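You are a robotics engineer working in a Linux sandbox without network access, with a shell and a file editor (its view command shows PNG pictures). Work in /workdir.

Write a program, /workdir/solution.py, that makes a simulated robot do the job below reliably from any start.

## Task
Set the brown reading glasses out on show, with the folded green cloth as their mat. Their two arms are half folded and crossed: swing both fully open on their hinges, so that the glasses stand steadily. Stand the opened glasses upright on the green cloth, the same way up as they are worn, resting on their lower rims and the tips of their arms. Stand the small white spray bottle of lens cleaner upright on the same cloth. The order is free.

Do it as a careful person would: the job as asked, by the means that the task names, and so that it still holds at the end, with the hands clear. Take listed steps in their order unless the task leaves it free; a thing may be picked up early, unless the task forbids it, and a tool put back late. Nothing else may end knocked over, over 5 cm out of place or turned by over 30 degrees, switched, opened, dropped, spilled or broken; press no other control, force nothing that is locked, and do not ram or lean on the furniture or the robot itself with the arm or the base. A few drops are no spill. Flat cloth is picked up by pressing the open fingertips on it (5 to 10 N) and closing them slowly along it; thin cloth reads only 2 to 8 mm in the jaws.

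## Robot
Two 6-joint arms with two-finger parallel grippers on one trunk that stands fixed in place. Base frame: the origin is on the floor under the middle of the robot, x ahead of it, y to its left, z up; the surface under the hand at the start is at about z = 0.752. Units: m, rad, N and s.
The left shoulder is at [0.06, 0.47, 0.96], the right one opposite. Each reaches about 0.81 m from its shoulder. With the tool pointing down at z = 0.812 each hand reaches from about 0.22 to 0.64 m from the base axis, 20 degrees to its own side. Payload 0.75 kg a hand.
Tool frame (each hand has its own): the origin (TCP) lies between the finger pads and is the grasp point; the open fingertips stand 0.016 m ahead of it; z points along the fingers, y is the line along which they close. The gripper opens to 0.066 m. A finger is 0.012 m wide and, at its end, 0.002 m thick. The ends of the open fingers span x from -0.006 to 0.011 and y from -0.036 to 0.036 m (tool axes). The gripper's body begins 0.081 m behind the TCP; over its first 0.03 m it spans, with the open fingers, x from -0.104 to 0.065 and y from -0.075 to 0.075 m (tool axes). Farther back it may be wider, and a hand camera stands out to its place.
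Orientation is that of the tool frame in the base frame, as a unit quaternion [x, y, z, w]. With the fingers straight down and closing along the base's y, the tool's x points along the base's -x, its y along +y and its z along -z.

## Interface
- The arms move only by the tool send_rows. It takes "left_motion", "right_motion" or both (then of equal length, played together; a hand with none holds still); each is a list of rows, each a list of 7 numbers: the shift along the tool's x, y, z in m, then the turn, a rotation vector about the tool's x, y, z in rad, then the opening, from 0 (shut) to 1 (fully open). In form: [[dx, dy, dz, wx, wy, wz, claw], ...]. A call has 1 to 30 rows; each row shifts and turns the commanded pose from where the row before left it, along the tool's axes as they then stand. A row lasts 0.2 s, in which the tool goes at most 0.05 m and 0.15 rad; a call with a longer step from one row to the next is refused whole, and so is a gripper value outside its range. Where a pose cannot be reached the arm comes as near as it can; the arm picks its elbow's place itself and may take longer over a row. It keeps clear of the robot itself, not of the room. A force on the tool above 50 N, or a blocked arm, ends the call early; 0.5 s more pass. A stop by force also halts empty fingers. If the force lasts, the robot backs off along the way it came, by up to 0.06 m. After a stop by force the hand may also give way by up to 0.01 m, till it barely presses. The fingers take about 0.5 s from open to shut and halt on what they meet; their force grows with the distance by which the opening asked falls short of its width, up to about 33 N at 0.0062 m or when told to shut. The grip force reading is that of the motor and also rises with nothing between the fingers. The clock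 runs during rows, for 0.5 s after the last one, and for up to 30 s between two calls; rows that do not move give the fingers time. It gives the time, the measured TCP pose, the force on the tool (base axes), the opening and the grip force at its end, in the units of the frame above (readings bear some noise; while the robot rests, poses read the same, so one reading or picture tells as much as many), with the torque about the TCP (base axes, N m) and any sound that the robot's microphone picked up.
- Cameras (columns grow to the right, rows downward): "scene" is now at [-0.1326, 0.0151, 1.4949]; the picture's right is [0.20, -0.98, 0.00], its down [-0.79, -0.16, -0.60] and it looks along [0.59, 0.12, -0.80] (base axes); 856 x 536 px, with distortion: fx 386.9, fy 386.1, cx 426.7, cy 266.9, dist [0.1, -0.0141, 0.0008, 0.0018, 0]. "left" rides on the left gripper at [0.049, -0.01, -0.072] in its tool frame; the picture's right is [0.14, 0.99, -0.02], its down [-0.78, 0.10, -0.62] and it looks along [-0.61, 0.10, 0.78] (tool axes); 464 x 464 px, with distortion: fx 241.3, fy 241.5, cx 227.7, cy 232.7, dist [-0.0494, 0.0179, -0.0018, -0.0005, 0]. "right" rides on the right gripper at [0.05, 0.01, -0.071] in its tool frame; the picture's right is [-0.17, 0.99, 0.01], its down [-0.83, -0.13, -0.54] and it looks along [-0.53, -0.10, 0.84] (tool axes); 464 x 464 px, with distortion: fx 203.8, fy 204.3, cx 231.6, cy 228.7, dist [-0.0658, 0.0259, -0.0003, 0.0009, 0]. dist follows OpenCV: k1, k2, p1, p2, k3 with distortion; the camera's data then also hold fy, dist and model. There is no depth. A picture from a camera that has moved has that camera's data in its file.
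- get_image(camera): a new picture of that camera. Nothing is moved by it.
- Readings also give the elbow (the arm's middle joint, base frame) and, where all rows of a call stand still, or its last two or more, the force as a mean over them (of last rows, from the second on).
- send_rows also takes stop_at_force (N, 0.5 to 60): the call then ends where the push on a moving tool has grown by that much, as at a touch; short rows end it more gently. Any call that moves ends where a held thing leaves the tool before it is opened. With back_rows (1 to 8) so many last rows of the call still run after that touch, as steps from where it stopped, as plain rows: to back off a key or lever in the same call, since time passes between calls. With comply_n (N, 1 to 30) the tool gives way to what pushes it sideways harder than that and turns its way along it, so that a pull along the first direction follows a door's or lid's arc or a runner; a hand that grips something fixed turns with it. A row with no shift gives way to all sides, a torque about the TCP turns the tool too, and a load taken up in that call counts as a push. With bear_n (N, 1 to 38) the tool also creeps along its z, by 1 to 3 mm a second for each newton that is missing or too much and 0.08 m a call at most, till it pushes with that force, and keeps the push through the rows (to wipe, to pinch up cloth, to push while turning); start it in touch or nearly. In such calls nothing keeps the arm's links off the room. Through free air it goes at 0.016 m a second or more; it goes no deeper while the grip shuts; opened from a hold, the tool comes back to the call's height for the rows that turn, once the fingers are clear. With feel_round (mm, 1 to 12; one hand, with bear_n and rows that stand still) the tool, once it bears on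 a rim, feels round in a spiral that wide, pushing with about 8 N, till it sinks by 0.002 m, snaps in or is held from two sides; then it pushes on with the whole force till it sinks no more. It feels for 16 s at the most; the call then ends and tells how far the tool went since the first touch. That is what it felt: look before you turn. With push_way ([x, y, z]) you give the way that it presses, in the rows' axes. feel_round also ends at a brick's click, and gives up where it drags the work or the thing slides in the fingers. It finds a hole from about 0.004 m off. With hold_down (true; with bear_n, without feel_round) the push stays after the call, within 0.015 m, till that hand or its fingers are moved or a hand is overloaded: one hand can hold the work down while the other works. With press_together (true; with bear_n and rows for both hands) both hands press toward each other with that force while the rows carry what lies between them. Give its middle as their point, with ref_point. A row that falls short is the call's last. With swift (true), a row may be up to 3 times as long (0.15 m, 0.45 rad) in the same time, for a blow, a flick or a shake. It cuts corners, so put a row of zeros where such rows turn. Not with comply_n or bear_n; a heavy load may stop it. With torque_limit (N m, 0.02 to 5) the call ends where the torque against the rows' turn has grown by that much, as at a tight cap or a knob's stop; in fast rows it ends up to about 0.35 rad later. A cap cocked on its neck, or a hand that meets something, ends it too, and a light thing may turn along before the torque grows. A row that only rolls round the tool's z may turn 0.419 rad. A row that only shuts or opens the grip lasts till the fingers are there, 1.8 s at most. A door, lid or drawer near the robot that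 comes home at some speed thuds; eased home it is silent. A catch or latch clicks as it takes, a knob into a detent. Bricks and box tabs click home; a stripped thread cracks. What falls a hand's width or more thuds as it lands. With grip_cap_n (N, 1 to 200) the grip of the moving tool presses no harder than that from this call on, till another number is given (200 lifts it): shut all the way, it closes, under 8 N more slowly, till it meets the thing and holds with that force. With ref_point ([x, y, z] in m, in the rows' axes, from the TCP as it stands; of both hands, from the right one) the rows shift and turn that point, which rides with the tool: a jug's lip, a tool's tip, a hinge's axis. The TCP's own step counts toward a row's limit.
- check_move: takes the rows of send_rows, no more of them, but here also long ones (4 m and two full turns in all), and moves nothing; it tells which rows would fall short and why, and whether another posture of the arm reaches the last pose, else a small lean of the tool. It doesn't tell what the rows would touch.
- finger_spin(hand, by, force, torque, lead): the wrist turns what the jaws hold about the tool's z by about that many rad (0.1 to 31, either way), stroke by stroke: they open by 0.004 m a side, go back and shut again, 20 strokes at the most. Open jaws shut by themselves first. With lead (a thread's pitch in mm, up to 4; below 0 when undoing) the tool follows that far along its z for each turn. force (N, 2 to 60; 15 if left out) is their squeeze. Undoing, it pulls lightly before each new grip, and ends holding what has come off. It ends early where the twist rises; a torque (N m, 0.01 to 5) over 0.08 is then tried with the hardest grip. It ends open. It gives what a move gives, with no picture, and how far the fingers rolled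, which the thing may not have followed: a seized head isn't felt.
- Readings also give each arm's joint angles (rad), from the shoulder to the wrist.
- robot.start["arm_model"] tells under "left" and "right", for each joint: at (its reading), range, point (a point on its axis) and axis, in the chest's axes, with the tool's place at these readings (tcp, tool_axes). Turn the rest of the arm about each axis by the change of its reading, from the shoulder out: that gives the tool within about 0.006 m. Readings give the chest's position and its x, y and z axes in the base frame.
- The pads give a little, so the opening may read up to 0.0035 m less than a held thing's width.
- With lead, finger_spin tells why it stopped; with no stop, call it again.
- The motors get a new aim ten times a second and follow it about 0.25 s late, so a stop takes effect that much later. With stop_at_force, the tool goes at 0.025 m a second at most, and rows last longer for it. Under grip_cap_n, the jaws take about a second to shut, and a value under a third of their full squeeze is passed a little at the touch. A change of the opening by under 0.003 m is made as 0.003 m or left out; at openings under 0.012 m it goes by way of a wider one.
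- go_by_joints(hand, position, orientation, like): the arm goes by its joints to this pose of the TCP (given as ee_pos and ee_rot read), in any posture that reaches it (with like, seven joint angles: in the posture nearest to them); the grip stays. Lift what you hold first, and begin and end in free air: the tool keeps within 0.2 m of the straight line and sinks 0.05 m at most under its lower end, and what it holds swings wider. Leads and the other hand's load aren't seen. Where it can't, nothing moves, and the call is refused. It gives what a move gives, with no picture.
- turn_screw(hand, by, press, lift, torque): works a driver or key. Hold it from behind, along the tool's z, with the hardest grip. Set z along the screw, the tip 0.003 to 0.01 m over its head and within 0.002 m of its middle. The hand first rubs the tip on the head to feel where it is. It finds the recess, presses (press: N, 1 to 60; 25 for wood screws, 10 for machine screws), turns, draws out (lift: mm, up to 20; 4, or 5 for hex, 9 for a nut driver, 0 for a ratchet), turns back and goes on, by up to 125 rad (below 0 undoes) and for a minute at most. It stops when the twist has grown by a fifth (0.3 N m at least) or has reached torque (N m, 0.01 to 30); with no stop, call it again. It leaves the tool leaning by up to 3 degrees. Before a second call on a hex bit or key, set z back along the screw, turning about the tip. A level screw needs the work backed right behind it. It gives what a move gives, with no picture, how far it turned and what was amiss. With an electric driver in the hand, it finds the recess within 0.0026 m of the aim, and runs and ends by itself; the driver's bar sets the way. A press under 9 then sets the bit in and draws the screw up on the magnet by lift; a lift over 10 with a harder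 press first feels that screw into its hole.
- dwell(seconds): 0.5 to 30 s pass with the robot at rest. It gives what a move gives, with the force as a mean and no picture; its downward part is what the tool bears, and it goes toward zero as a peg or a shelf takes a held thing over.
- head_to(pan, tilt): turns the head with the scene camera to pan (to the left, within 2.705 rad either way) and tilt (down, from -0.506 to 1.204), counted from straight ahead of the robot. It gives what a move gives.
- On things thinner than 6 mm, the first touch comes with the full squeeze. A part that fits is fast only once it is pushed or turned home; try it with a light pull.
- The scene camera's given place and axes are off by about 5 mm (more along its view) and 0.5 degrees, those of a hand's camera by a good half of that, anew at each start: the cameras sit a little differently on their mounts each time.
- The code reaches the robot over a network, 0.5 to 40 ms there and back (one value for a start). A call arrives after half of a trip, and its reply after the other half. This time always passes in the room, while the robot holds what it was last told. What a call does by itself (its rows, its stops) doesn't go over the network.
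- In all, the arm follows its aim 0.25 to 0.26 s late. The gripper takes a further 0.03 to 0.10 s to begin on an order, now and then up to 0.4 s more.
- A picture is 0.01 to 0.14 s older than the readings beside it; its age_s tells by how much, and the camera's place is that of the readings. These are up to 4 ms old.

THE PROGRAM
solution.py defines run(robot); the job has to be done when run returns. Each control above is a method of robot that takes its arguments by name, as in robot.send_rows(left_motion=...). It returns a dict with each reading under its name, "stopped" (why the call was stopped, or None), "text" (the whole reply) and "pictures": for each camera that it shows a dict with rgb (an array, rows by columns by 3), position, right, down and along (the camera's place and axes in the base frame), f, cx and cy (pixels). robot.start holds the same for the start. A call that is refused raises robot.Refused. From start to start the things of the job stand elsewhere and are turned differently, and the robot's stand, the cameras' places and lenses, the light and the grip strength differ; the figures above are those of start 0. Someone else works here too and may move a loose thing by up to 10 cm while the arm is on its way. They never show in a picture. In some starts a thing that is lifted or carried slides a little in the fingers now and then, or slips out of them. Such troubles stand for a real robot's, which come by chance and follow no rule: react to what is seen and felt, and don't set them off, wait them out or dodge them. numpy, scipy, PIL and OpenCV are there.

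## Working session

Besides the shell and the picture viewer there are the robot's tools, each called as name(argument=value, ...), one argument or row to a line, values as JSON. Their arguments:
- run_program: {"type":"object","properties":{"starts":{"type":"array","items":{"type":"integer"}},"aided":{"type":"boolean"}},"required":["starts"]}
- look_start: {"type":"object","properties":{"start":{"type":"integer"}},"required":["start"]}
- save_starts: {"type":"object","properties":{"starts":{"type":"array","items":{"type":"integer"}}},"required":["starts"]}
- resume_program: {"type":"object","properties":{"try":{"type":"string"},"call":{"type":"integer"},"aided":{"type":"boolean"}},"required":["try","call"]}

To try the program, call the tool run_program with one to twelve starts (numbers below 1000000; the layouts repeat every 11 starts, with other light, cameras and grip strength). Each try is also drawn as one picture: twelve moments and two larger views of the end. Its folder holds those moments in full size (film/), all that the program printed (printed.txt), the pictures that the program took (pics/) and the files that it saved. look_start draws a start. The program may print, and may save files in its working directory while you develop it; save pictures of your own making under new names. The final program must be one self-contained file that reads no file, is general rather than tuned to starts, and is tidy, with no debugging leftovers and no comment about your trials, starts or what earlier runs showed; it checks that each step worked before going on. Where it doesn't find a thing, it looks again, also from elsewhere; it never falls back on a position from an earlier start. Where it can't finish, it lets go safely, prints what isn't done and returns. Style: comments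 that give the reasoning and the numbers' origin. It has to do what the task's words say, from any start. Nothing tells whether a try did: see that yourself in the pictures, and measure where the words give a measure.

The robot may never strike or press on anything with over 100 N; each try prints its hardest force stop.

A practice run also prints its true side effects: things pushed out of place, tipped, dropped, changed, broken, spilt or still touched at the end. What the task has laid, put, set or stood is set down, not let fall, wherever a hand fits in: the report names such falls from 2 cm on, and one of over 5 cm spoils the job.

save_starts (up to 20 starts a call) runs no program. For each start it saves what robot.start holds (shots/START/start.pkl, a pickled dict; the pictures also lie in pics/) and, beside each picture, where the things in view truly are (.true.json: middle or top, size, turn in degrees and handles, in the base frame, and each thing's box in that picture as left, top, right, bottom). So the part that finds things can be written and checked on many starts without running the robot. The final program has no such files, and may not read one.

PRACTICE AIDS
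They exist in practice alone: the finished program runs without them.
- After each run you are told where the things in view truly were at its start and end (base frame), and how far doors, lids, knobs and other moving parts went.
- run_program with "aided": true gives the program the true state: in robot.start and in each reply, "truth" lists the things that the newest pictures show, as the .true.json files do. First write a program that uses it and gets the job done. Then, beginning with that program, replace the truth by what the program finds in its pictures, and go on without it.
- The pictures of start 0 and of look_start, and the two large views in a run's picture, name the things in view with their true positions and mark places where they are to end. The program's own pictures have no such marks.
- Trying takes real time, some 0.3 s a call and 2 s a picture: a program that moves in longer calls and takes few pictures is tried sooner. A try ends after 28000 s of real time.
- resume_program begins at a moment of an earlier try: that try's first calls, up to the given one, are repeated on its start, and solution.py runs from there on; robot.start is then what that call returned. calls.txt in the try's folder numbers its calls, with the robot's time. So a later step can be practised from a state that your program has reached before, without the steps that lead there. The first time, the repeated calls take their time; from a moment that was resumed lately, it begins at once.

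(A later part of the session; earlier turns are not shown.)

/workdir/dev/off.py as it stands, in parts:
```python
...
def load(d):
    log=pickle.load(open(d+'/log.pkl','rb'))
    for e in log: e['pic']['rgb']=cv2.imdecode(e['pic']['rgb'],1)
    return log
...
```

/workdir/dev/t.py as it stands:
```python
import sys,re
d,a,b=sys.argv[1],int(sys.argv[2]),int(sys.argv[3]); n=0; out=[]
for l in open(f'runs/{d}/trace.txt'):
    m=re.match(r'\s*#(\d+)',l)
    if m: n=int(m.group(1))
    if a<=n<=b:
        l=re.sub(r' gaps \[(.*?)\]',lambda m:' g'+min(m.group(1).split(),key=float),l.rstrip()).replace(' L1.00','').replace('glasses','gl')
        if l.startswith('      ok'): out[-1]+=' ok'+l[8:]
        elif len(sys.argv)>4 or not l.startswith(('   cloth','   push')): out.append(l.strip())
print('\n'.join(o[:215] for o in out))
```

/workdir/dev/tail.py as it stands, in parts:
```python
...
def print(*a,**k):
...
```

```bash
cd /workdir && cat > dev/t20.py <<'E'
import pickle,sys,numpy as np; np.set_printoptions(precision=0,suppress=True,linewidth=200)
for d in sys.argv[1:]:
    L=pickle.load(open(f'runs/{d}/lead.pkl','rb'))
    for h in('left','right'):
        c=np.array([l[2] for l in L if l[1]==h]); q=np.array([l[3] for l in L if l[1]==h]); dq=np.diff(q,axis=0); lead=(c-q)[1:]*1e3; ok=q[1:,1]>.5
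        print(d,h,*[f"{nm} {np.array([np.median(lead[ok&(s*dq[:,j]>.01),j]) for j in range(6)])} sd {np.array([np.std(lead[ok&(s*dq[:,j]>.01),j]) for j in range(6)])}" for nm,s in(('up',1),('dn',-1))])
E
python3 dev/t20.py 021_start7 021_start103; python3 - <<'E'
import pickle,numpy as np; np.set_printoptions(precision=0,suppress=True,linewidth=200)
for l in pickle.load(open('/workdir/runs/021_start7/lead.pkl','rb')):
    if 59<=l[0]<=68 and l[1]=='right': print(l[0],l[3]*1e3,(l[2]-l[3])*1e3)
E
python3 dev/t.py 021_start103 44 50 | cut -c1-170
```

```text
021_start7 left up [ 0.  9.  9. -4. -3.  2.] sd [5. 6. 9. 4. 8. 5.] dn [ -3. -30.   1. -11.  -8.   1.] sd [ 2. 13.  8.  5.  6.  4.]
021_start7 right up [ 2. 10.  9. -1.  0.  4.] sd [0. 5. 4. 8. 6. 6.] dn [ -3. -29. -10.  -9.  -8.  -1.] sd [ 2.  6. 10.  7.  5.  9.]
021_start103 left up [ 2. 10.  4.  2.  3.  2.] sd [ 3. 11.  7.  8.  6.  8.] dn [ -4. -32.  -9.  -2.  -2.  -4.] sd [ 2. 17.  8.  7.  6.  7.]
021_start103 right up [ 1.  8. 12.  3. -1.  4.] sd [4. 2. 4. 6. 6. 7.] dn [ -2. -34.  -2.   0.  -4.   1.] sd [3. 3. 6. 6. 4. 8.]
60 [ 1164.  1111.   715.  -565.   875. -2303.] [  1.  15. -19.  -1.   3.  -9.]
63 [ 1178.  1111.   721.  -577.   891. -2311.] [  2. -26.  17.  -9.   1.   0.]
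64 [ 1180.  1120.   728.  -590.   881. -2290.] [  1.  -0.  23.  -7. -15.   6.]
65 [ 1179.  1123.   745.  -587.   870. -2285.] [  1.  -3.  12.  -1. -10.   1.]
66 [ 1180.  1127.   725.  -584.   886. -2301.] [  1. -35.   7.  -4. -11.   5.]
67 [ 1180.  1126.   735.  -594.   874. -2281.] [  0. -40.  20.  -3. -19.   3.]
68 [ 1180.  1126.   740.  -595.   848. -2280.] [ 1.  3. -3. -5. -8.  6.]
#45 r:gl sup 0.40 seen 0.62 sur 2.3 L0.00 [0.63 0.55 0.08] g2.6
#47 r:gl sup 0.41 seen 0.78 sur 2.9 L0.00 [0.43 0.56 0.17] g2.6
Setback: the gl: not where expected
#47 t=98 free_hands
#49 r:gl sup 0.40 seen 0.71 sur 1.2 L0.00 [0.42 0.65 0.09] g2.6
```

```bash
cd /workdir && wc -l dev/p*.py dev/tail.py && cat dev/p1_kin.py dev/p2_body.py
```

```text
   154 dev/p1_kin.py
    44 dev/p2_body.py
   655 dev/p3_see.py
    96 dev/p4_arms.py
   389 dev/p5_plan.py
   431 dev/p6_job.py
    93 dev/tail.py
  1862 total
"""Open the reading glasses and stand them, with the spray bottle, on the green cloth."""
import copy
import itertools

import cv2
import numpy as np
from scipy.linalg import block_diag
from scipy.sparse import csr_matrix
from scipy.sparse.csgraph import dijkstra
from scipy.spatial import cKDTree
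from scipy.spatial.transform import Rotation

# ---------------------------------------------------------------- geometry
# Poses are 4 x 4 matrices in the base frame; lengths are in m, angles in rad.

DEG = np.pi / 180
UP = np.array([0.0, 0.0, 1.0])


def unit(v):
    v = np.asarray(v, float)
    return v / (np.linalg.norm(v, axis=-1, keepdims=True) + 1e-12)


def wrap(angle):
    return (angle + np.pi) % (2 * np.pi) - np.pi


def heading(v):
    return np.arctan2(v[1], v[0])


def rot_x(a):
    c, s = np.cos(a), np.sin(a)
    return np.array([[1, 0, 0], [0, c, -s], [0, s, c]])


def rot_y(a):
    c, s = np.cos(a), np.sin(a)
    return np.array([[c, 0, s], [0, 1, 0], [-s, 0, c]])


def rot_z(a):
    c, s = np.cos(a), np.sin(a)
    return np.array([[c, -s, 0], [s, c, 0], [0, 0, 1]])


def rot_of(vector):
    return cv2.Rodrigues(np.array(vector, float))[0]


def vector_of(rot):
    return Rotation.from_matrix(rot).as_rotvec()


def pose_of(place=(0, 0, 0), rot=None):
    pose = np.eye(4)
    pose[:3, 3] = place
    if rot is not None:
        pose[:3, :3] = rot
    return pose


def nudge(six):
    """The pose for a shift and a rotation vector."""
    return pose_of(six[:3], rot_of(six[3:6]))


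def inverse(pose):
    return pose_of(-pose[:3, :3].T @ pose[:3, 3], pose[:3, :3].T)


def apply(pose, points):
    return np.asarray(points) @ pose[:3, :3].T + pose[:3, 3]


def shifted(pose, by):
    return pose_of(by) @ pose


def backed(pose, distance):
    """The tool drawn back along its fingers."""
    return pose @ pose_of([0, 0, -distance])


def line(start, end, step=0.02, turn=0.1):
    """Poses along the straight way from start (left out) to end."""
    shift, spin = end[:3, 3] - start[:3, 3], vector_of(end[:3, :3] @ start[:3, :3].T)
    count = int(max(np.linalg.norm(shift) / step, np.linalg.norm(spin) / turn)) + 1
    return [pose_of(start[:3, 3] + shift * t, rot_of(spin * t) @ start[:3, :3])
            for t in np.arange(1, count + 1) / count]


def grid_of(*values):
    return np.array(list(itertools.product(*values)))


def leaning(way, lean, roll=0.0):
    """Tool axes with the fingers leaning from straight down toward the heading `way`.

    At roll 0 the hand's camera is on the underside."""
    return rot_z(way) @ rot_y(np.pi - lean) @ rot_z(roll)


# ---------------------------------------------------------------- the arms' build
# Lengths and ranges are those of robot.start["arm_model"]. The left arm counts its
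# three rolling joints the other way round; with those signs undone both arms are alike.

HANDS = ("left", "right")
OTHER = {"left": "right", "right": "left"}
SHOULDER = {"left": np.array([0.06, 0.47, 0.96]), "right": np.array([0.06, -0.47, 0.96])}
JOINT_SIGNS = {"left": np.array([-1, 1, 1, -1, 1, -1]), "right": np.ones(6)}
UPPER_ARM, FOREARM, WRIST_TO_TCP, ELBOW_CRANK = 0.3058, 0.3, 0.1998, 0.1959
FULL_GAP = 0.066
REACH = 0.78  # from the shoulder, with elbow and wrist still a little bent
# The joints' ranges less a margin. The elbow stays short of full stretch and the wrist
# stays bent one way, because rows fall short in the singular postures.
JOINT_LOW = np.array([-2.0, -1.0, 0.55, -2.3, 0.25, -2.93])
JOINT_HIGH = np.array([2.0, 1.17, 2.7, 2.3, 2.1, 2.93])


def links(hand, q):
    """Elbow, wrist and tool pose at the joint angles q."""
    waist = rot_z(q[0])
    elbow = SHOULDER[hand] + waist @ rot_y(q[1] + ELBOW_CRANK)[:, 2] * UPPER_ARM
    forearm = waist @ rot_y(q[1] + q[2])
    wrist = elbow + forearm[:, 2] * FOREARM
    tool = forearm @ rot_z(q[3]) @ rot_y(q[4]) @ rot_z(q[5])
    return elbow, wrist, pose_of(wrist + tool[:, 2] * WRIST_TO_TCP, tool)


def tool_at(hand, q):
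    return links(hand, q)[2]


def joints_for(hand, poses):
    """Joint angles for one or many tool poses, elbow up. Out of reach, the elbow comes out stretched."""
    poses = np.asarray(poses)
    x, y, z = np.moveaxis(poses[..., :3, 3] - WRIST_TO_TCP * poses[..., :3, 2] - SHOULDER[hand], -1, 0)
    span, slope, waist = np.sqrt(x * x + y * y + z * z), np.arctan2(np.hypot(x, y), z), np.arctan2(y, x)
    excess = UPPER_ARM ** 2 - FOREARM ** 2
    upper = slope - np.arccos(np.clip((span ** 2 + excess) / (2 * UPPER_ARM * span), -1, 1))
    fore = slope + np.arccos(np.clip((span ** 2 - excess) / (2 * FOREARM * span), -1, 1))
    cw, sw, cf, sf = np.cos(waist), np.sin(waist), np.cos(fore), np.sin(fore)
    forearm_axes = np.array([[cw * cf, sw * cf, -sf], [-sw, cw, 0 * cw], [cw * sf, sw * sf, cf]])
    m = np.einsum("ij...,...jk->ik...", forearm_axes, poses[..., :3, :3])
    return np.stack([waist, upper - ELBOW_CRANK, fore - upper + ELBOW_CRANK, np.arctan2(m[1, 2], m[0, 2]),
                     np.arctan2(np.hypot(m[0, 2], m[1, 2]), m[2, 2]), np.arctan2(m[2, 1], -m[2, 0])], axis=-1)


def joint_room(q):
    """How far the tightest joint is from the end of its allowed range."""
    return np.minimum(q - JOINT_LOW, JOINT_HIGH - q).min(axis=-1)


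def finger_corners(gap):
    """Corners of the two wedge-shaped fingers in tool axes, as the hand cameras show them."""
    sections = [(0.017, -0.007, 0.008, 0.003), (-0.055, -0.023, 0.023, 0.033)]  # z, x, x, thickness
    return [np.array([[x, side * (gap / 2 + y), z] for z, low, high, thick in sections
                      for x in (low, high) for y in (0, thick)]) for side in (1, -1)]


def moved_balls(poses, balls):
    """Balls (x, y, z, radius), carried to one or many poses."""
    poses = np.asarray(poses)
    centres = balls[:, :3] @ np.swapaxes(poses[..., :3, :3], -1, -2) + poses[..., None, :3, 3]
    return np.concatenate([centres, np.broadcast_to(balls[:, 3:], centres.shape[:-1] + (1,))], axis=-1)


def hand_balls(poses, gap):
    """Balls that cover a hand: fingers, rail, camera, bracket and wrist."""
    balls = [[0, side * (gap / 2 + y), z, r] for y, z, r in
             ((0.001, 0.007, 0.009), (0.003, -0.02, 0.017), (0.008, -0.055, 0.026)) for side in (1, -1)]
    balls += [[0, side * y, z, r] for y, z, r in ((0.058, -0.095, 0.025), (0.023, -0.1, 0.033)) for side in (1, -1)]
    balls += [[0.052, 0, -0.085, 0.018], [-0.08, 0, -0.11, 0.034], [-0.045, 0, -0.135, 0.025],
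              [0, 0, -0.15, 0.042], [0, 0, -0.2, 0.045]]
    return moved_balls(poses, np.array(balls))


FINGER_BALLS = 6  # the first so many of the balls are the fingers'


def arm_balls(hand, poses, gap):
    """Balls that cover a hand and its forearm."""
    poses = np.asarray(poses)
    q = joints_for(hand, poses)
    waist, fore = q[..., 0], q[..., 1] + q[..., 2]
    along = np.stack([np.cos(waist) * np.sin(fore), np.sin(waist) * np.sin(fore), np.cos(fore), 0 * fore], axis=-1)
    balls = hand_balls(poses, gap)
    return np.concatenate([balls, balls[..., -1:, :] - along[..., None, :] * np.linspace(0.06, FOREARM, 5)[:, None]],
                          axis=-2)


def ball_gap(a, b):
    """The least distance between two sets of balls (or between many pairs of sets)."""
    a, b = a[..., :, None, :], b[..., None, :, :]
    return (np.linalg.norm(a[..., :3] - b[..., :3], axis=-1) - a[..., 3] - b[..., 3]).min(axis=(-1, -2), initial=1.0)
```

```bash
cd /workdir && cat dev/p4_arms.py dev/p5_plan.py
```

```text
# ---------------------------------------------------------------- moving

class Setback(Exception):
    """A step did not work out; the job looks at how things stand and goes on from there."""


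# Friction leaves each joint short of its command by about this much (from the readings).
DEAD_BAND = np.array([0.003, 0.0125, 0.007, 0.003, 0.005, 0.003])


class Arms:
    """Moves the hands to true poses, making up for the believed offsets and for friction."""

    def __init__(self, robot):
        self.robot = robot
        self.read(robot.start)
        self.belief = Belief(self.joints)
        self.lead = {hand: np.zeros(6) for hand in HANDS}  # command less reading, by joint
        self.opening = {hand: FULL_GAP for hand in HANDS}
        # How each hand's camera sits, and what it sees past its open fingers.
        self.cameras = {hand: View(hand, robot.start["pictures"][hand], self.joints, self.tools, self.opening)
                        for hand in HANDS}
        self.sights = {hand: self.cameras[hand].clear_sight() for hand in HANDS}

    def read(self, reply):
        self.reply = reply
        self.tools = {h: pose_of(reply[h + "_ee_pos"], Rotation.from_quat(reply[h + "_ee_rot"]).as_matrix())
                      for h in HANDS}
        self.joints = {h: np.delete(reply[h + "_joint angles"], 2) * JOINT_SIGNS[h] for h in HANDS}
        self.gaps = {h: reply[h + "_finger_gap"] for h in HANDS}

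    def true_joints(self, hand):
        return self.belief.true_joints(hand, self.joints[hand])

    def true_tool(self, hand):
        return self.belief.correction(hand, self.joints[hand]) @ self.tools[hand]

    def room(self, hand, poses):
        """The joints' room at true poses; below 0 they can't be taken."""
        return joint_room(joints_for(hand, poses) - self.belief[hand][:6])

    def picture(self, camera):
        picture = self.robot.get_image(camera=camera)["pictures"][camera]
        view = View(camera, picture, self.joints, self.tools, self.gaps)
        self.belief.begin(view)
        return view

    def turn_head(self, pan, tilt):
        self.read(self.robot.head_to(pan=pan, tilt=tilt))

    def send(self, hand, rows, **options):
        for first in range(0, len(rows), 30):
            try:
                self.read(self.robot.send_rows(**{hand + "_motion": rows[first:first + 30]}, **options))
            except self.robot.Refused as refusal:
                raise Setback(f"a move was refused: {refusal}") from refusal
            if self.reply["stopped"]:
                self.lead[hand] = np.zeros(6)
                raise Setback(f"the {hand} hand was stopped: {self.reply['stopped']}")

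    def play(self, hand, path, opening=None):
        """Go through these true joint angles, each joint's command leading it by its dead band."""
        if opening is not None:
            self.opening[hand] = opening
        resting, lead = joints_for(hand, self.tools[hand]), self.lead[hand]
        command, rows = tool_at(hand, resting + lead), []
        for true in path:
            q = 2 * true - self.belief.true_joints(hand, true)
            moves = abs(q - resting) > 0.002
            lead, resting = np.where(moves, DEAD_BAND * np.sign(q - resting), lead), np.where(moves, q, resting)
            for pose in line(command, tool_at(hand, resting + lead), 0.048, 0.145):
                step = inverse(command) @ pose
                rows.append([*step[:3, 3].tolist(), *vector_of(step[:3, :3]).tolist(), self.opening[hand] / FULL_GAP])
                command = pose
        self.lead[hand] = lead
        self.send(hand, rows)
        miss = inverse(self.tools[hand]) @ command
        if np.linalg.norm(miss[:3, 3]) > 0.04 or np.linalg.norm(vector_of(miss[:3, :3])) > 0.2:
            raise Setback(f"the {hand} hand fell short of its aim")

    def follow(self, hand, poses, opening=None):
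        self.play(hand, joints_for(hand, poses), opening)

    def straight(self, hand, pose, step=0.015, opening=None, within=None):
        """Go straight to a pose; with `within`, correct until the fingers are that near to it."""
        self.follow(hand, line(self.true_tool(hand), pose, step), opening)
        for _ in range(3 if within else 0):
            if np.linalg.norm((self.true_tool(hand) - pose)[:3, 3]) > within:
                self.follow(hand, [pose, pose])

    def grip(self, hand, openings, **options):
        """Take the fingers through these openings, one to a row."""
        self.opening[hand] = float(openings[-1])
        self.send(hand, [[0.0] * 6 + [float(gap) / FULL_GAP] for gap in openings], **options)



# ---------------------------------------------------------------- planning
# Choices are weighed by costs: 0 is ideal, 1 is a real drawback, infinite is ruled out.

CARRY_HEIGHT = 0.035  # of a thing's foot over the desk: over the cloth, with room for the arms' errors
OVER_GLASSES = 0.072  # the same, to pass over the glasses on the cloth
# The cloth's loose layers give way under one side of the bottle and tip it. Pressed in with some 10 N,
# they pack into a firm bed, a little under the cloth's top. Both depths are of the hand's command.
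PRESS_DEPTH, BED_DEPTH = 0.0145, 0.0025
REGRASP = 2.5  # the cost of having to set a thing down and take it anew
HELD_GAP = {GLASSES: 0.004, BOTTLE: 2 * BOTTLE.RADIUS}
OPEN_GAP = {GLASSES: 0.026, BOTTLE: FULL_GAP}


def in_order(costs):
    """Indices of the finite costs, the least first."""
    costs = np.asarray(costs)
    return [i for i in np.argsort(costs) if np.isfinite(costs[i])]


def penalty(room, wanted, least=0.0):
    """0 where there is the wanted room, rising to 1 at the least that will do, infinite below that."""
    return np.where(room < least, np.inf, np.clip((wanted - room) / (wanted - least), 0, None) ** 2)


def level_poses(x, y, z, yaw):
    poses = np.tile(np.eye(4), (len(yaw), 1, 1))
    poses[:, 0, 3], poses[:, 1, 3], poses[:, 2, 3] = x, y, z
    poses[:, :3, :3] = Rotation.from_rotvec(np.outer(yaw, UP)).as_matrix()
    return poses


def block_gap(balls, *outside):
    """The least distance of balls from a block, given how far their centres lie outside each of its faces."""
    outside = np.array(outside)
    return (np.linalg.norm(np.maximum(outside, 0), axis=0) + np.minimum(outside.max(axis=0), 0)
            - balls[..., 3]).min(axis=-1)


class Chart:
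    """The cheapest ways on which a hand can carry a thing level, over a grid of places and yaws.

    `poses` begins with the goals that were asked for and ends with the start."""
    STEP, TURN = 0.03, 15 * DEG

    def __init__(self, planner, shape, hand, hold, start, goals=(), height=CARRY_HEIGHT):
        self.hand, self.hold = hand, hold
        self.strain_at = lambda poses: planner.strain(shape, hand, hold, poses)
        x, y, yaw = grid_of(np.arange(0.21, 0.8, self.STEP), np.arange(-0.72, 0.73, self.STEP),
                            np.arange(0, 2 * np.pi - 0.01, self.TURN)).T
        grid = level_poses(x, y, planner.desk + height, yaw)
        self.poses = np.array([*goals, *grid[planner.arms.room(hand, grid @ hold) > 0], start])
        self.strain = self.strain_at(self.poses)
        self.strain[-1] = min(self.strain[-1], 2)
        # In these measures, neighbours on the grid lie 1 apart.
        spots = np.column_stack([self.poses[:, :2, 3] / self.STEP, self.poses[:, :2, 0] / self.TURN])
        a, b = cKDTree(spots).query_pairs(1.75, output_type="ndarray").T
        joints = joints_for(hand, self.poses @ hold)
        swing = abs(joints[a] - joints[b]).max(axis=1)
        effort = 0.02 * (np.linalg.norm(spots[a] - spots[b], axis=1) + swing) * (1 + 2 * (self.strain[a] + self.strain[b]))
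        good = np.isfinite(effort) & (swing < 0.7)  # more than that is a flip of the wrist
        graph = csr_matrix((effort[good] + 1e-9, (a[good], b[good])), shape=(len(spots),) * 2)
        way, self.before = dijkstra(graph, directed=False, indices=len(spots) - 1, return_predecessors=True)
        self.costs = way + self.strain

    def way_to(self, index):
        """Tool poses from the start to this one of the poses, with corners cut where that does no harm."""
        nodes = [index]
        while self.before[nodes[0]] >= 0:
            nodes.insert(0, self.before[nodes[0]])
        way = [self.poses[-1]]
        while len(nodes) > 1:
            for ahead in range(len(nodes) - 1, 0, -1):
                leg = np.array(line(self.poses[nodes[0]], self.poses[nodes[ahead]], 0.018, 0.09))
                swing = abs(np.diff(joints_for(self.hand, [way[-1], *leg] @ self.hold), axis=0)).max()
                if swing < 0.3 and self.strain_at(leg).max() < self.strain[nodes[:ahead + 1]].max() + 0.05:
                    break
            way, nodes = [*way, *leg], nodes[ahead:]
        return way @ self.hold


class Planner:
    """Chooses poses and ways from what is believed; it moves nothing."""

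    def __init__(self, arms):
        self.arms, self.belief = arms, arms.belief
        self.found_at = {}  # where glasses and bottle stood first: the desk is free round these places

    @property
    def desk(self):
        return self.belief["desk"][0]

    def pose(self, shape):
        return self.belief.pose(shape.name, self.arms)

    def size(self, shape):
        return self.belief[shape.name][6]

    def hold_of(self, shape, hand):
        """The tool's pose in the axes of the thing it holds."""
        return inverse(self.pose(shape)) @ self.arms.true_tool(hand)

    # ------------------------------------------------------------ keeping clear

    def thing_balls(self, but=None):
        return np.vstack([np.zeros((0, 4))] + [moved_balls(self.pose(s), s.balls(self.belief[s.name]))
                                               for s in (GLASSES, BOTTLE) if s is not but and s.name in self.belief])

    def arm_wire(self, part):
        """Points (as balls) along an arm of the glasses as it is folded now, in the glasses' axes."""
        state, lengths = self.belief["glasses"], np.linspace(0, 1, 20)
        wire = GLASSES.bent(state[None], GLASSES.arm_points(part, lengths), np.full(len(lengths), part))[0]
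        return np.column_stack([wire * state[6], 0 * lengths])

    def arm_now(self, hand):
        return arm_balls(hand, self.arms.true_tool(hand), self.arms.gaps[hand])

    def clearance(self, balls, obstacles):
        """The least distance of an arm's balls from the robot's plate, the desk and other balls."""
        x, _, z, radius = np.moveaxis(balls, -1, 0)
        desk = (z - radius - self.desk - 0.005)[..., FINGER_BALLS:].min(axis=-1)
        return np.min([block_gap(balls, x - PLATFORM_EDGE, z - PLATFORM_TOP), desk, ball_gap(balls, obstacles)], axis=0)

    def crowding(self, balls):
        """The cost of nearing the crowded part of the desk.

        Behind the things and off to their sides stand cases and gadgets up to 0.1 high,
        and a shelf overhangs from 0.22 up."""
        x, y, z, _ = np.moveaxis(balls, -1, 0)
        places = np.array(list(self.found_at.values()) or [[0.5, 0.0]])
        far, middle = places.mean(axis=0)
        aside = np.ptp(places[:, 1]) / 2 + 0.19 - abs(y - middle)
        gap = np.min([block_gap(balls, far + 0.1 - x, z - self.desk - 0.09),
                      block_gap(balls, far - 0.13 - x, aside, z - self.desk - 0.1),
                      block_gap(balls, far + 0.06 - x, self.desk + 0.22 - z)], axis=0)
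        return (np.clip(0.025 - gap, 0, None) / 0.025) ** 2

    def hazard(self, hand, poses, gap, obstacles, wanted=0.03, least=0.005):
        balls = arm_balls(hand, poses, gap)
        return (penalty(self.arms.room(hand, poses), 0.12) + penalty(self.clearance(balls, obstacles), wanted, least)
                + self.crowding(balls))

    def strain(self, shape, hand, hold, poses):
        """What speaks against holding a thing at these poses."""
        obstacles, balls = self.thing_balls(but=shape), moved_balls(poses, shape.balls(self.belief[shape.name]))
        plate = block_gap(balls, balls[..., 0] - PLATFORM_EDGE, PLATFORM_UNDERSIDE - balls[..., 2]) + 0.005
        return (self.hazard(hand, poses @ hold, HELD_GAP[shape] + 0.02, obstacles) + self.crowding(balls)
                + penalty(np.minimum(ball_gap(balls, obstacles), plate), 0.035, 0.008))

    def swing(self, hand, pose, gap):
        """Joint angles that take an empty hand to a pose, arching as high as it takes to stay clear."""
        start, end = self.arms.true_joints(hand), joints_for(hand, pose)
        obstacles = np.vstack([self.thing_balls(), self.arm_now(OTHER[hand])])
        ways = []
        for first, last, aside in itertools.product((0, 0.12, 0.25, 0.45), (0, 0.12, 0.25, 0.45), (0, 0.3)):
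            inward = aside * JOINT_SIGNS[hand][0]  # away from the shelf
            corners = [start, start + [inward, -first, 0, 0, 0, 0], end + [inward, -last, 0, 0, 0, 0], end]
            corners[1:3] = np.clip(corners[1:3], np.minimum(JOINT_LOW, start), np.maximum(JOINT_HIGH, start))
            path = np.vstack([np.linspace(a, b, int(np.linalg.norm((b - a) * [1.8, 1.8, 1.3, 1, 1, 1]) / 0.13) + 2)[1:]
                              for a, b in zip(corners, corners[1:])])
            balls = arm_balls(hand, [tool_at(hand, q) for q in path], gap)
            risk = (np.clip(0.05 - self.clearance(balls, obstacles), 0, None) / 0.02) ** 2 + self.crowding(balls)
            ways.append((risk.max() + 0.1 * risk.sum() + 0.3 * (first + last + 2 * aside), path))
        return min(ways, key=lambda way: way[0])[1]

    def poor_view(self, shape, hand, eyes):
        """What speaks against measuring a thing from these poses of a hand's camera."""
        state, pose = self.belief[shape.name], self.pose(shape)
        points, _, parts = (a[::4] for a in shape.outline(np.array([1.0, 0, 1])))
        points = apply(pose, shape.bent(state[None], points, parts)[0] * state[6])
        rays = points - eyes[:, None, :3, 3]
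        balls = np.vstack([self.arm_now(OTHER[hand]), self.thing_balls(but=GLASSES if shape is CLOTH else shape)])
        centres = balls[:, :3] - eyes[:, None, :3, 3]
        along = np.clip(unit(rays) @ centres.transpose(0, 2, 1), 0, np.linalg.norm(rays, axis=2, keepdims=True) - 0.02)
        aside = np.linalg.norm(unit(rays)[:, :, None] * along[..., None] - centres[:, None], axis=-1)
        hidden = (aside < balls[:, 3]).any(axis=2) | ~self.arms.cameras[hand].shows(rays @ eyes[:, :3, :3])
        costs = 3 * hidden.mean(axis=1) + 3 * np.max([hidden[:, parts == part].mean(axis=1) for part in set(parts)], axis=0)
        if shape is GLASSES:  # with the front seen edge on, upper and lower rims get mixed up
            costs += 3 * np.clip(0.35 - abs(unit(rays[:, parts == 0].mean(axis=1)) @ pose[:3, 1]), 0, None)
        return costs

    def viewpoint(self, hand, target, distance, slope, shape=None, prefer=None, shun=()):
        """Cost and pose of a hand for a look at a point: near the pose `prefer`, away from the places `shun`."""
        way, mount = heading(target - SHOULDER[hand]), self.arms.cameras[hand].mount
        grid = grid_of((-0.8, -0.4, 0, 0.4, 0.8), (0.1, 0.3, 0.5, 0.7, 0.9), np.arange(-2.5, 2.6, 0.5), (1, 1.25, 1.6))
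        poses = np.array([pose_of(target, leaning(way + turn, lean, roll))
                          @ pose_of(-mount[:3, 3] - self.arms.sights[hand] * distance * farther)
                          for turn, lean, roll, farther in grid])
        prefer = self.arms.true_tool(hand) if prefer is None else prefer
        eyes = (poses @ mount)[:, :3, 3]
        hazard = self.hazard(hand, poses, FULL_GAP, np.vstack([self.thing_balls(), self.arm_now(OTHER[hand])]), 0.06, 0.025)
        costs = (np.where(hazard < 4, 2 * hazard, np.inf)
                 + np.clip(self.desk + 0.14 - poses[:, 2, 3], 0, None) / 0.02  # over a bottle, wherever it stands
                 + (self.poor_view(shape, hand, poses @ mount) if shape else 0)
                 + 3 * (grid[:, 3] - 1) + 4 * abs(unit(eyes - target)[:, 2] - np.sin(slope))
                 + 0.3 * abs(joints_for(hand, poses) - joints_for(hand, prefer)).sum(axis=1))
        for place in shun:
            costs += np.clip(0.12 - np.linalg.norm(eyes - place, axis=1), 0, None) / 0.02
        return costs.min(), poses[costs.argmin()]

    # ------------------------------------------------------------ places

    def on_cloth(self, points):
        """How far points lie inside the edge of the cloth's top layer."""
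        corners = CLOTH.TOP_LAYER * self.size(CLOTH)
        inward = unit(np.roll(corners, -1, axis=0) - corners)[:, ::-1] * [1, -1]
        return (apply(inverse(self.pose(CLOTH)), points)[..., :2] @ inward.T - (corners * inward).sum(axis=1)).min(axis=-1)

    def margin(self, shape, poses):
        """How far all that a thing stands on lies inside the cloth's edge."""
        feet = moved_balls(poses, shape.FEET * self.size(shape))
        return (self.on_cloth(feet[..., :3]) - feet[..., 3]).min(axis=-1)

    def goals(self, shape):
        """Poses at which the thing could stand on the cloth, and their costs."""
        cloth = self.pose(CLOTH)
        x, y, z = cloth[:3, 3] + UP * CLOTH.TOP * self.size(CLOTH)
        yaws = heading(cloth[:3, 0]) + np.arange(0, 360, 5) * DEG
        if shape is GLASSES:
            # Opened, they are nearly as long as the cloth, so each yaw has one best place.
            dx, dy = grid_of(*[np.linspace(-0.021, 0.021, 29)] * 2).T
            poses = np.array([level_poses(x + dx, y + dy, z, np.full(len(dx), yaw)) for yaw in yaws])
            poses = poses @ pose_of(-GLASSES.FEET[:, :3].mean(axis=0) * self.size(shape))
            margins = self.margin(shape, poses)
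            return poses[np.arange(len(yaws)), margins.argmax(axis=1)], (margins.max() - margins.max(axis=1)) / 0.002
        dx, dy, yaws = grid_of(*[np.linspace(-0.03, 0.03, 5)] * 2, yaws[::3]).T
        poses = level_poses(x + dx, y + dy, z, yaws)
        apart = ball_gap(moved_balls(poses, shape.balls(self.belief[shape.name])), self.thing_balls(but=shape))
        return poses, penalty(np.minimum(self.margin(shape, poses), apart), 0.05, 0.012)

    def landing(self, shape, hand, tools):
        """What speaks against setting a thing down with the hand at these poses, and backing out."""
        obstacles = self.thing_balls(but=shape)
        return np.maximum(self.hazard(hand, tools, OPEN_GAP[shape], obstacles, least=0.008),
                          np.minimum(self.hazard(hand, backed(tools, 0.06), OPEN_GAP[shape], obstacles), 2))

    def to_cloth(self, shape, hand, hold, start):
        """Cost, chart and goal's index for taking a held thing to above its place on the cloth."""
        goals, costs = self.goals(shape)
        costs = (np.where(costs < REGRASP, costs, np.inf)
                 + self.landing(shape, hand, shifted(goals, -UP * PRESS_DEPTH * (shape is BOTTLE)) @ hold))
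        plans = []
        for height in (CARRY_HEIGHT, OVER_GLASSES) if shape is BOTTLE else (CARRY_HEIGHT,):
            chart = Chart(self, shape, hand, hold, start, shifted(goals, UP * (height - CLOTH.TOP)), height)
            total = costs + chart.costs[:len(goals)] + (height - CARRY_HEIGHT) / 0.05
            plans.append((total.min(), chart, total.argmin()))
        return min(plans, key=lambda plan: plan[0])

    def to_spare_place(self, shape, hand, yaw):
        """Chart and index of a bare place on the desk, as near as may be to where both hands reach well."""
        chart = Chart(self, shape, hand, self.hold_of(shape, hand), self.pose(shape))
        balls = moved_balls(chart.poses, shape.balls(self.belief[shape.name]))
        off_cloth = -(self.on_cloth(balls[..., :3]) + balls[..., 3]).max(axis=1)
        down = shifted(chart.poses, -UP * CARRY_HEIGHT) @ chart.hold
        costs = (chart.costs + np.clip((0.03 if shape is GLASSES else 0.09) - off_cloth, 0, None) / 0.005
                 + np.minimum(self.landing(shape, hand, down), 20)
                 + np.linalg.norm((chart.poses[:, :2, 3] - [0.35, 0]) * [1.5, 1], axis=1) / 0.08
                 + abs(np.sin(heading(chart.poses[:, :3, 0].T) - yaw)))
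        return chart, costs.argmin()

    # ------------------------------------------------------------ grasps

    def grasps(self, shape, to_open):
        """Families of like holds (tool poses in the thing's axes), each with the holds' costs."""
        size = self.size(shape)
        if shape is GLASSES:
            # Across the bridge. Leaning out of the lenses' plane tips the glasses. Leaning within
            # it is harmless, and makes room for the other hand if an arm is to be opened.
            across, arms = np.arange(-16, 21, 4), np.vstack([self.arm_wire(part) for part in GLASSES.SIDES])
            for along, roll in itertools.product((-46, -36, -18, 0, 18, 36, 46), (0, np.pi)):
                holds = np.array([pose_of(GLASSES.BRIDGE * size, rot_x(a * DEG) @ leaning(0, along * DEG, roll))
                                  for a in across])
                room = ball_gap(hand_balls(holds, OPEN_GAP[shape]), arms)
                yield holds, (((abs(along) - 38 * to_open) / 38) ** 2 + abs(across / 10) ** 1.5
                              + np.minimum(penalty(room, 0.018, 0.012), 10)
                              + max(along * np.cos(roll) / 55, 0) ** 2)  # on the underside the camera nears the hinge
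            return
        # Round the upper body, above the centre of mass and below the pump, with the jaws level.
        # A bottle that lies can only be taken from its upper side.
        up = self.pose(shape)[2, :3]
        ways, rolls = (np.arange(0, 360, 15) * DEG, [0]) if up[2] > 0.7 else ([heading(-up)], [0, np.pi])
        for lean, roll in itertools.product((15, 30, 45, 60), rolls):
            yield (np.array([pose_of(UP * 0.045 * size + 0.004 * up, leaning(way, lean * DEG, roll)) for way in ways]),
                   np.full(len(ways), ((lean - 30) / 30) ** 2))

    def levelled(self, pose, hold, height):
        """The pose of a grasped thing once it is turned upright about the fingers, at this height."""
        tool, axis = pose @ hold, pose[:3, 2]
        turn = rot_of(unit(np.cross(axis, UP)) * np.arccos(np.clip(axis[2], -1, 1)))
        pose = pose_of(tool[:3, 3], turn @ tool[:3, :3]) @ inverse(hold)
        return shifted(pose, UP * (self.desk + height - pose[2, 3]))

    def lift(self, shape, hand, hold):
        """Cost and tool poses of raising a thing upright; one that lies may have to be swung round for that."""
        pose, obstacles = self.pose(shape), self.thing_balls(but=shape)
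        if pose[2, 2] > 0.7:
            ways = [[shifted(pose @ hold, UP * 0.012), self.levelled(pose, hold, CARRY_HEIGHT) @ hold]]
        else:
            raised, upright = shifted(pose @ hold, UP * 0.08), self.levelled(pose, hold, OVER_GLASSES)
            inward = unit(SHOULDER[hand] - pose[:3, 3]) * [1, 1, 0]
            ways = [line(pose @ hold, raised)
                    + line(raised, shifted(upright, inward * pull) @ pose_of(rot=rot_z(turn * DEG)) @ hold)
                    for pull, turn in grid_of((0, 0.06, 0.12, 0.18), range(-150, 151, 30))]
        return min(((self.hazard(hand, way, HELD_GAP[shape], obstacles, least=0).max() + 0.01 * len(way), way)
                    for way in ways), key=lambda choice: choice[0])

    def choose_grasp(self, shape, part=None):
        """The hand and hold that serve best for all that follows; `part` is an arm to be opened first."""
        pose, obstacles = self.pose(shape), self.thing_balls(but=shape)
        choices = []
        for hand in HANDS:
            for holds, costs in self.grasps(shape, part is not None):
                costs = costs + np.max([self.hazard(hand, poses, OPEN_GAP[shape], obstacles) for poses in (
                    pose @ holds, backed(pose @ holds, 0.07), shifted(pose @ holds, UP * CARRY_HEIGHT))], axis=0)
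                choices.append((costs.min(), hand, holds[costs.argmin()]))
        best, least = None, np.inf
        for cost, hand, hold in sorted(choices, key=lambda choice: choice[0])[:10]:
            if cost < least:
                strain, way = self.lift(shape, hand, hold)
                cost, start = cost + min(strain, 10) / 2, way[-1] @ inverse(hold)
            if cost < least:
                cost += min(self.to_cloth(shape, hand, hold, start)[0], REGRASP / 2 if part else REGRASP)
            if cost < least and part:
                cost += min(self.to_push(part, hand, hold, start)[0], 3 * REGRASP)
            if cost < least:
                best, least = (hand, hold), cost
        if best is None:
            raise Setback(f"no hand reaches the {shape.name}")
        return best

    # ------------------------------------------------------------ opening an arm of the glasses

    def push_path(self, part, axes, length, beyond):
        """Poses, in the glasses' axes, of shut fingers that open an arm by pushing at this length from its hinge.

        They are: above the arms, down inside this one, five round the hinge to the stop and
        `beyond` (m) farther, off the arm again, and above. `axes` may hold many tool orientations."""
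        state, side = self.belief["glasses"], GLASSES.SIDES[part]
        size, fold = state[6], max(state[6 + part], 0)
        hinge = (GLASSES.HINGE * [side, 1, 1] - UP * np.interp(length, *GLASSES.ARM[:, ::2].T)) * size
        # Where the fingers' four outer edges cross the level of the TCP, which is that of the arm.
        corners = np.vstack([c[1::2] for c in finger_corners(0.0)]) @ np.swapaxes(axes, -1, -2)
        tips, roots = corners[..., [0, 1, 4, 5], :], corners[..., [2, 3, 6, 7], :]
        section = tips + (roots - tips) * np.clip(tips[..., 2:] / (tips - roots)[..., 2:], 0, 1)

        def inside(angle, distance):
            outward, along = rot_z(side * angle)[:, 0] * side, rot_z(side * angle)[:, 1]
            poses = np.tile(np.eye(4), axes.shape[:-2] + (1, 1))
            poses[..., :3, :3] = axes
            poses[..., :3, 3] = (hinge + along * length * size
                                 - outward * ((section @ outward).max(axis=-1, keepdims=True) + distance))
            return poses

        arc = [inside(fold * (1 - t), -beyond * t) for t in np.linspace(0, 1, 5)]
        poses = [inside(fold, 0.007), *arc, inside(0, 0.012)]
        return np.stack([backed(poses[0], 0.055), *poses, backed(poses[-1], 0.055)], axis=-3)

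    def pushes(self, part, hold):
        """The pushes that keep best clear of the holding hand and the other arm: key poses, lengths and costs."""
        axes = np.array([leaning(*angles) for angles in grid_of(range(-195, 16, 15), (30, 38, 45, 52), range(0, 360, 15)) * DEG])
        lengths = np.array([0.5, 0.57, 0.65, 0.74])  # beyond these the arm curves down
        paths = np.concatenate([self.push_path(part, axes, length, 0.004)[:, [0, 1, 4, 6, 8]] for length in lengths])
        lengths, balls = np.repeat(lengths, len(axes)), hand_balls(paths[:, 1:4], 0.0)
        costs = (3 * penalty(ball_gap(balls, hand_balls(hold, HELD_GAP[GLASSES])).min(axis=1), 0.035, 0.008)
                 + 2 * penalty(ball_gap(balls[:, :, :FINGER_BALLS], self.arm_wire(3 - part)).min(axis=1), 0.012, 0.001)
                 + 2 * (1 + paths[:, 0, 2, 2]) + lengths.max() - lengths)  # steep fingers and a long lever
        best = in_order(costs)[:120]
        return paths[best], lengths[best], costs[best]

    def to_push(self, part, holder, hold, start):
        """Cost, chart and index of where to hold the glasses, and the other hand's axes and length for the push."""
        pusher, chart = OTHER[holder], Chart(self, GLASSES, holder, hold, start)
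        paths, lengths, costs = self.pushes(part, hold)
        best = (np.inf, chart, None, None, None)
        between_hands = np.where(abs(chart.poses[:, 1, 3]) < 0.2, chart.costs, np.inf)
        for index in in_order(between_hands) if len(paths) else []:
            if chart.costs[index] + costs[0] > best[0]:
                break
            poses = chart.poses[index] @ paths
            totals = chart.costs[index] + costs + penalty(self.arms.room(pusher, poses).min(axis=1), 0.22, 0.05)
            for i in in_order(totals)[:2]:
                if totals[i] < best[0] and np.ptp(joints_for(pusher, poses[i]), axis=0).max() < 1.2:
                    obstacles = np.vstack([self.thing_balls(but=GLASSES),
                                           arm_balls(holder, chart.poses[index] @ hold, HELD_GAP[GLASSES])[-6:]])
                    total = totals[i] + self.hazard(pusher, poses[i], 0.0, obstacles).max()
                    if total < best[0]:
                        best = (total, chart, index, paths[i, 0, :3, :3], lengths[i])
        return best
```

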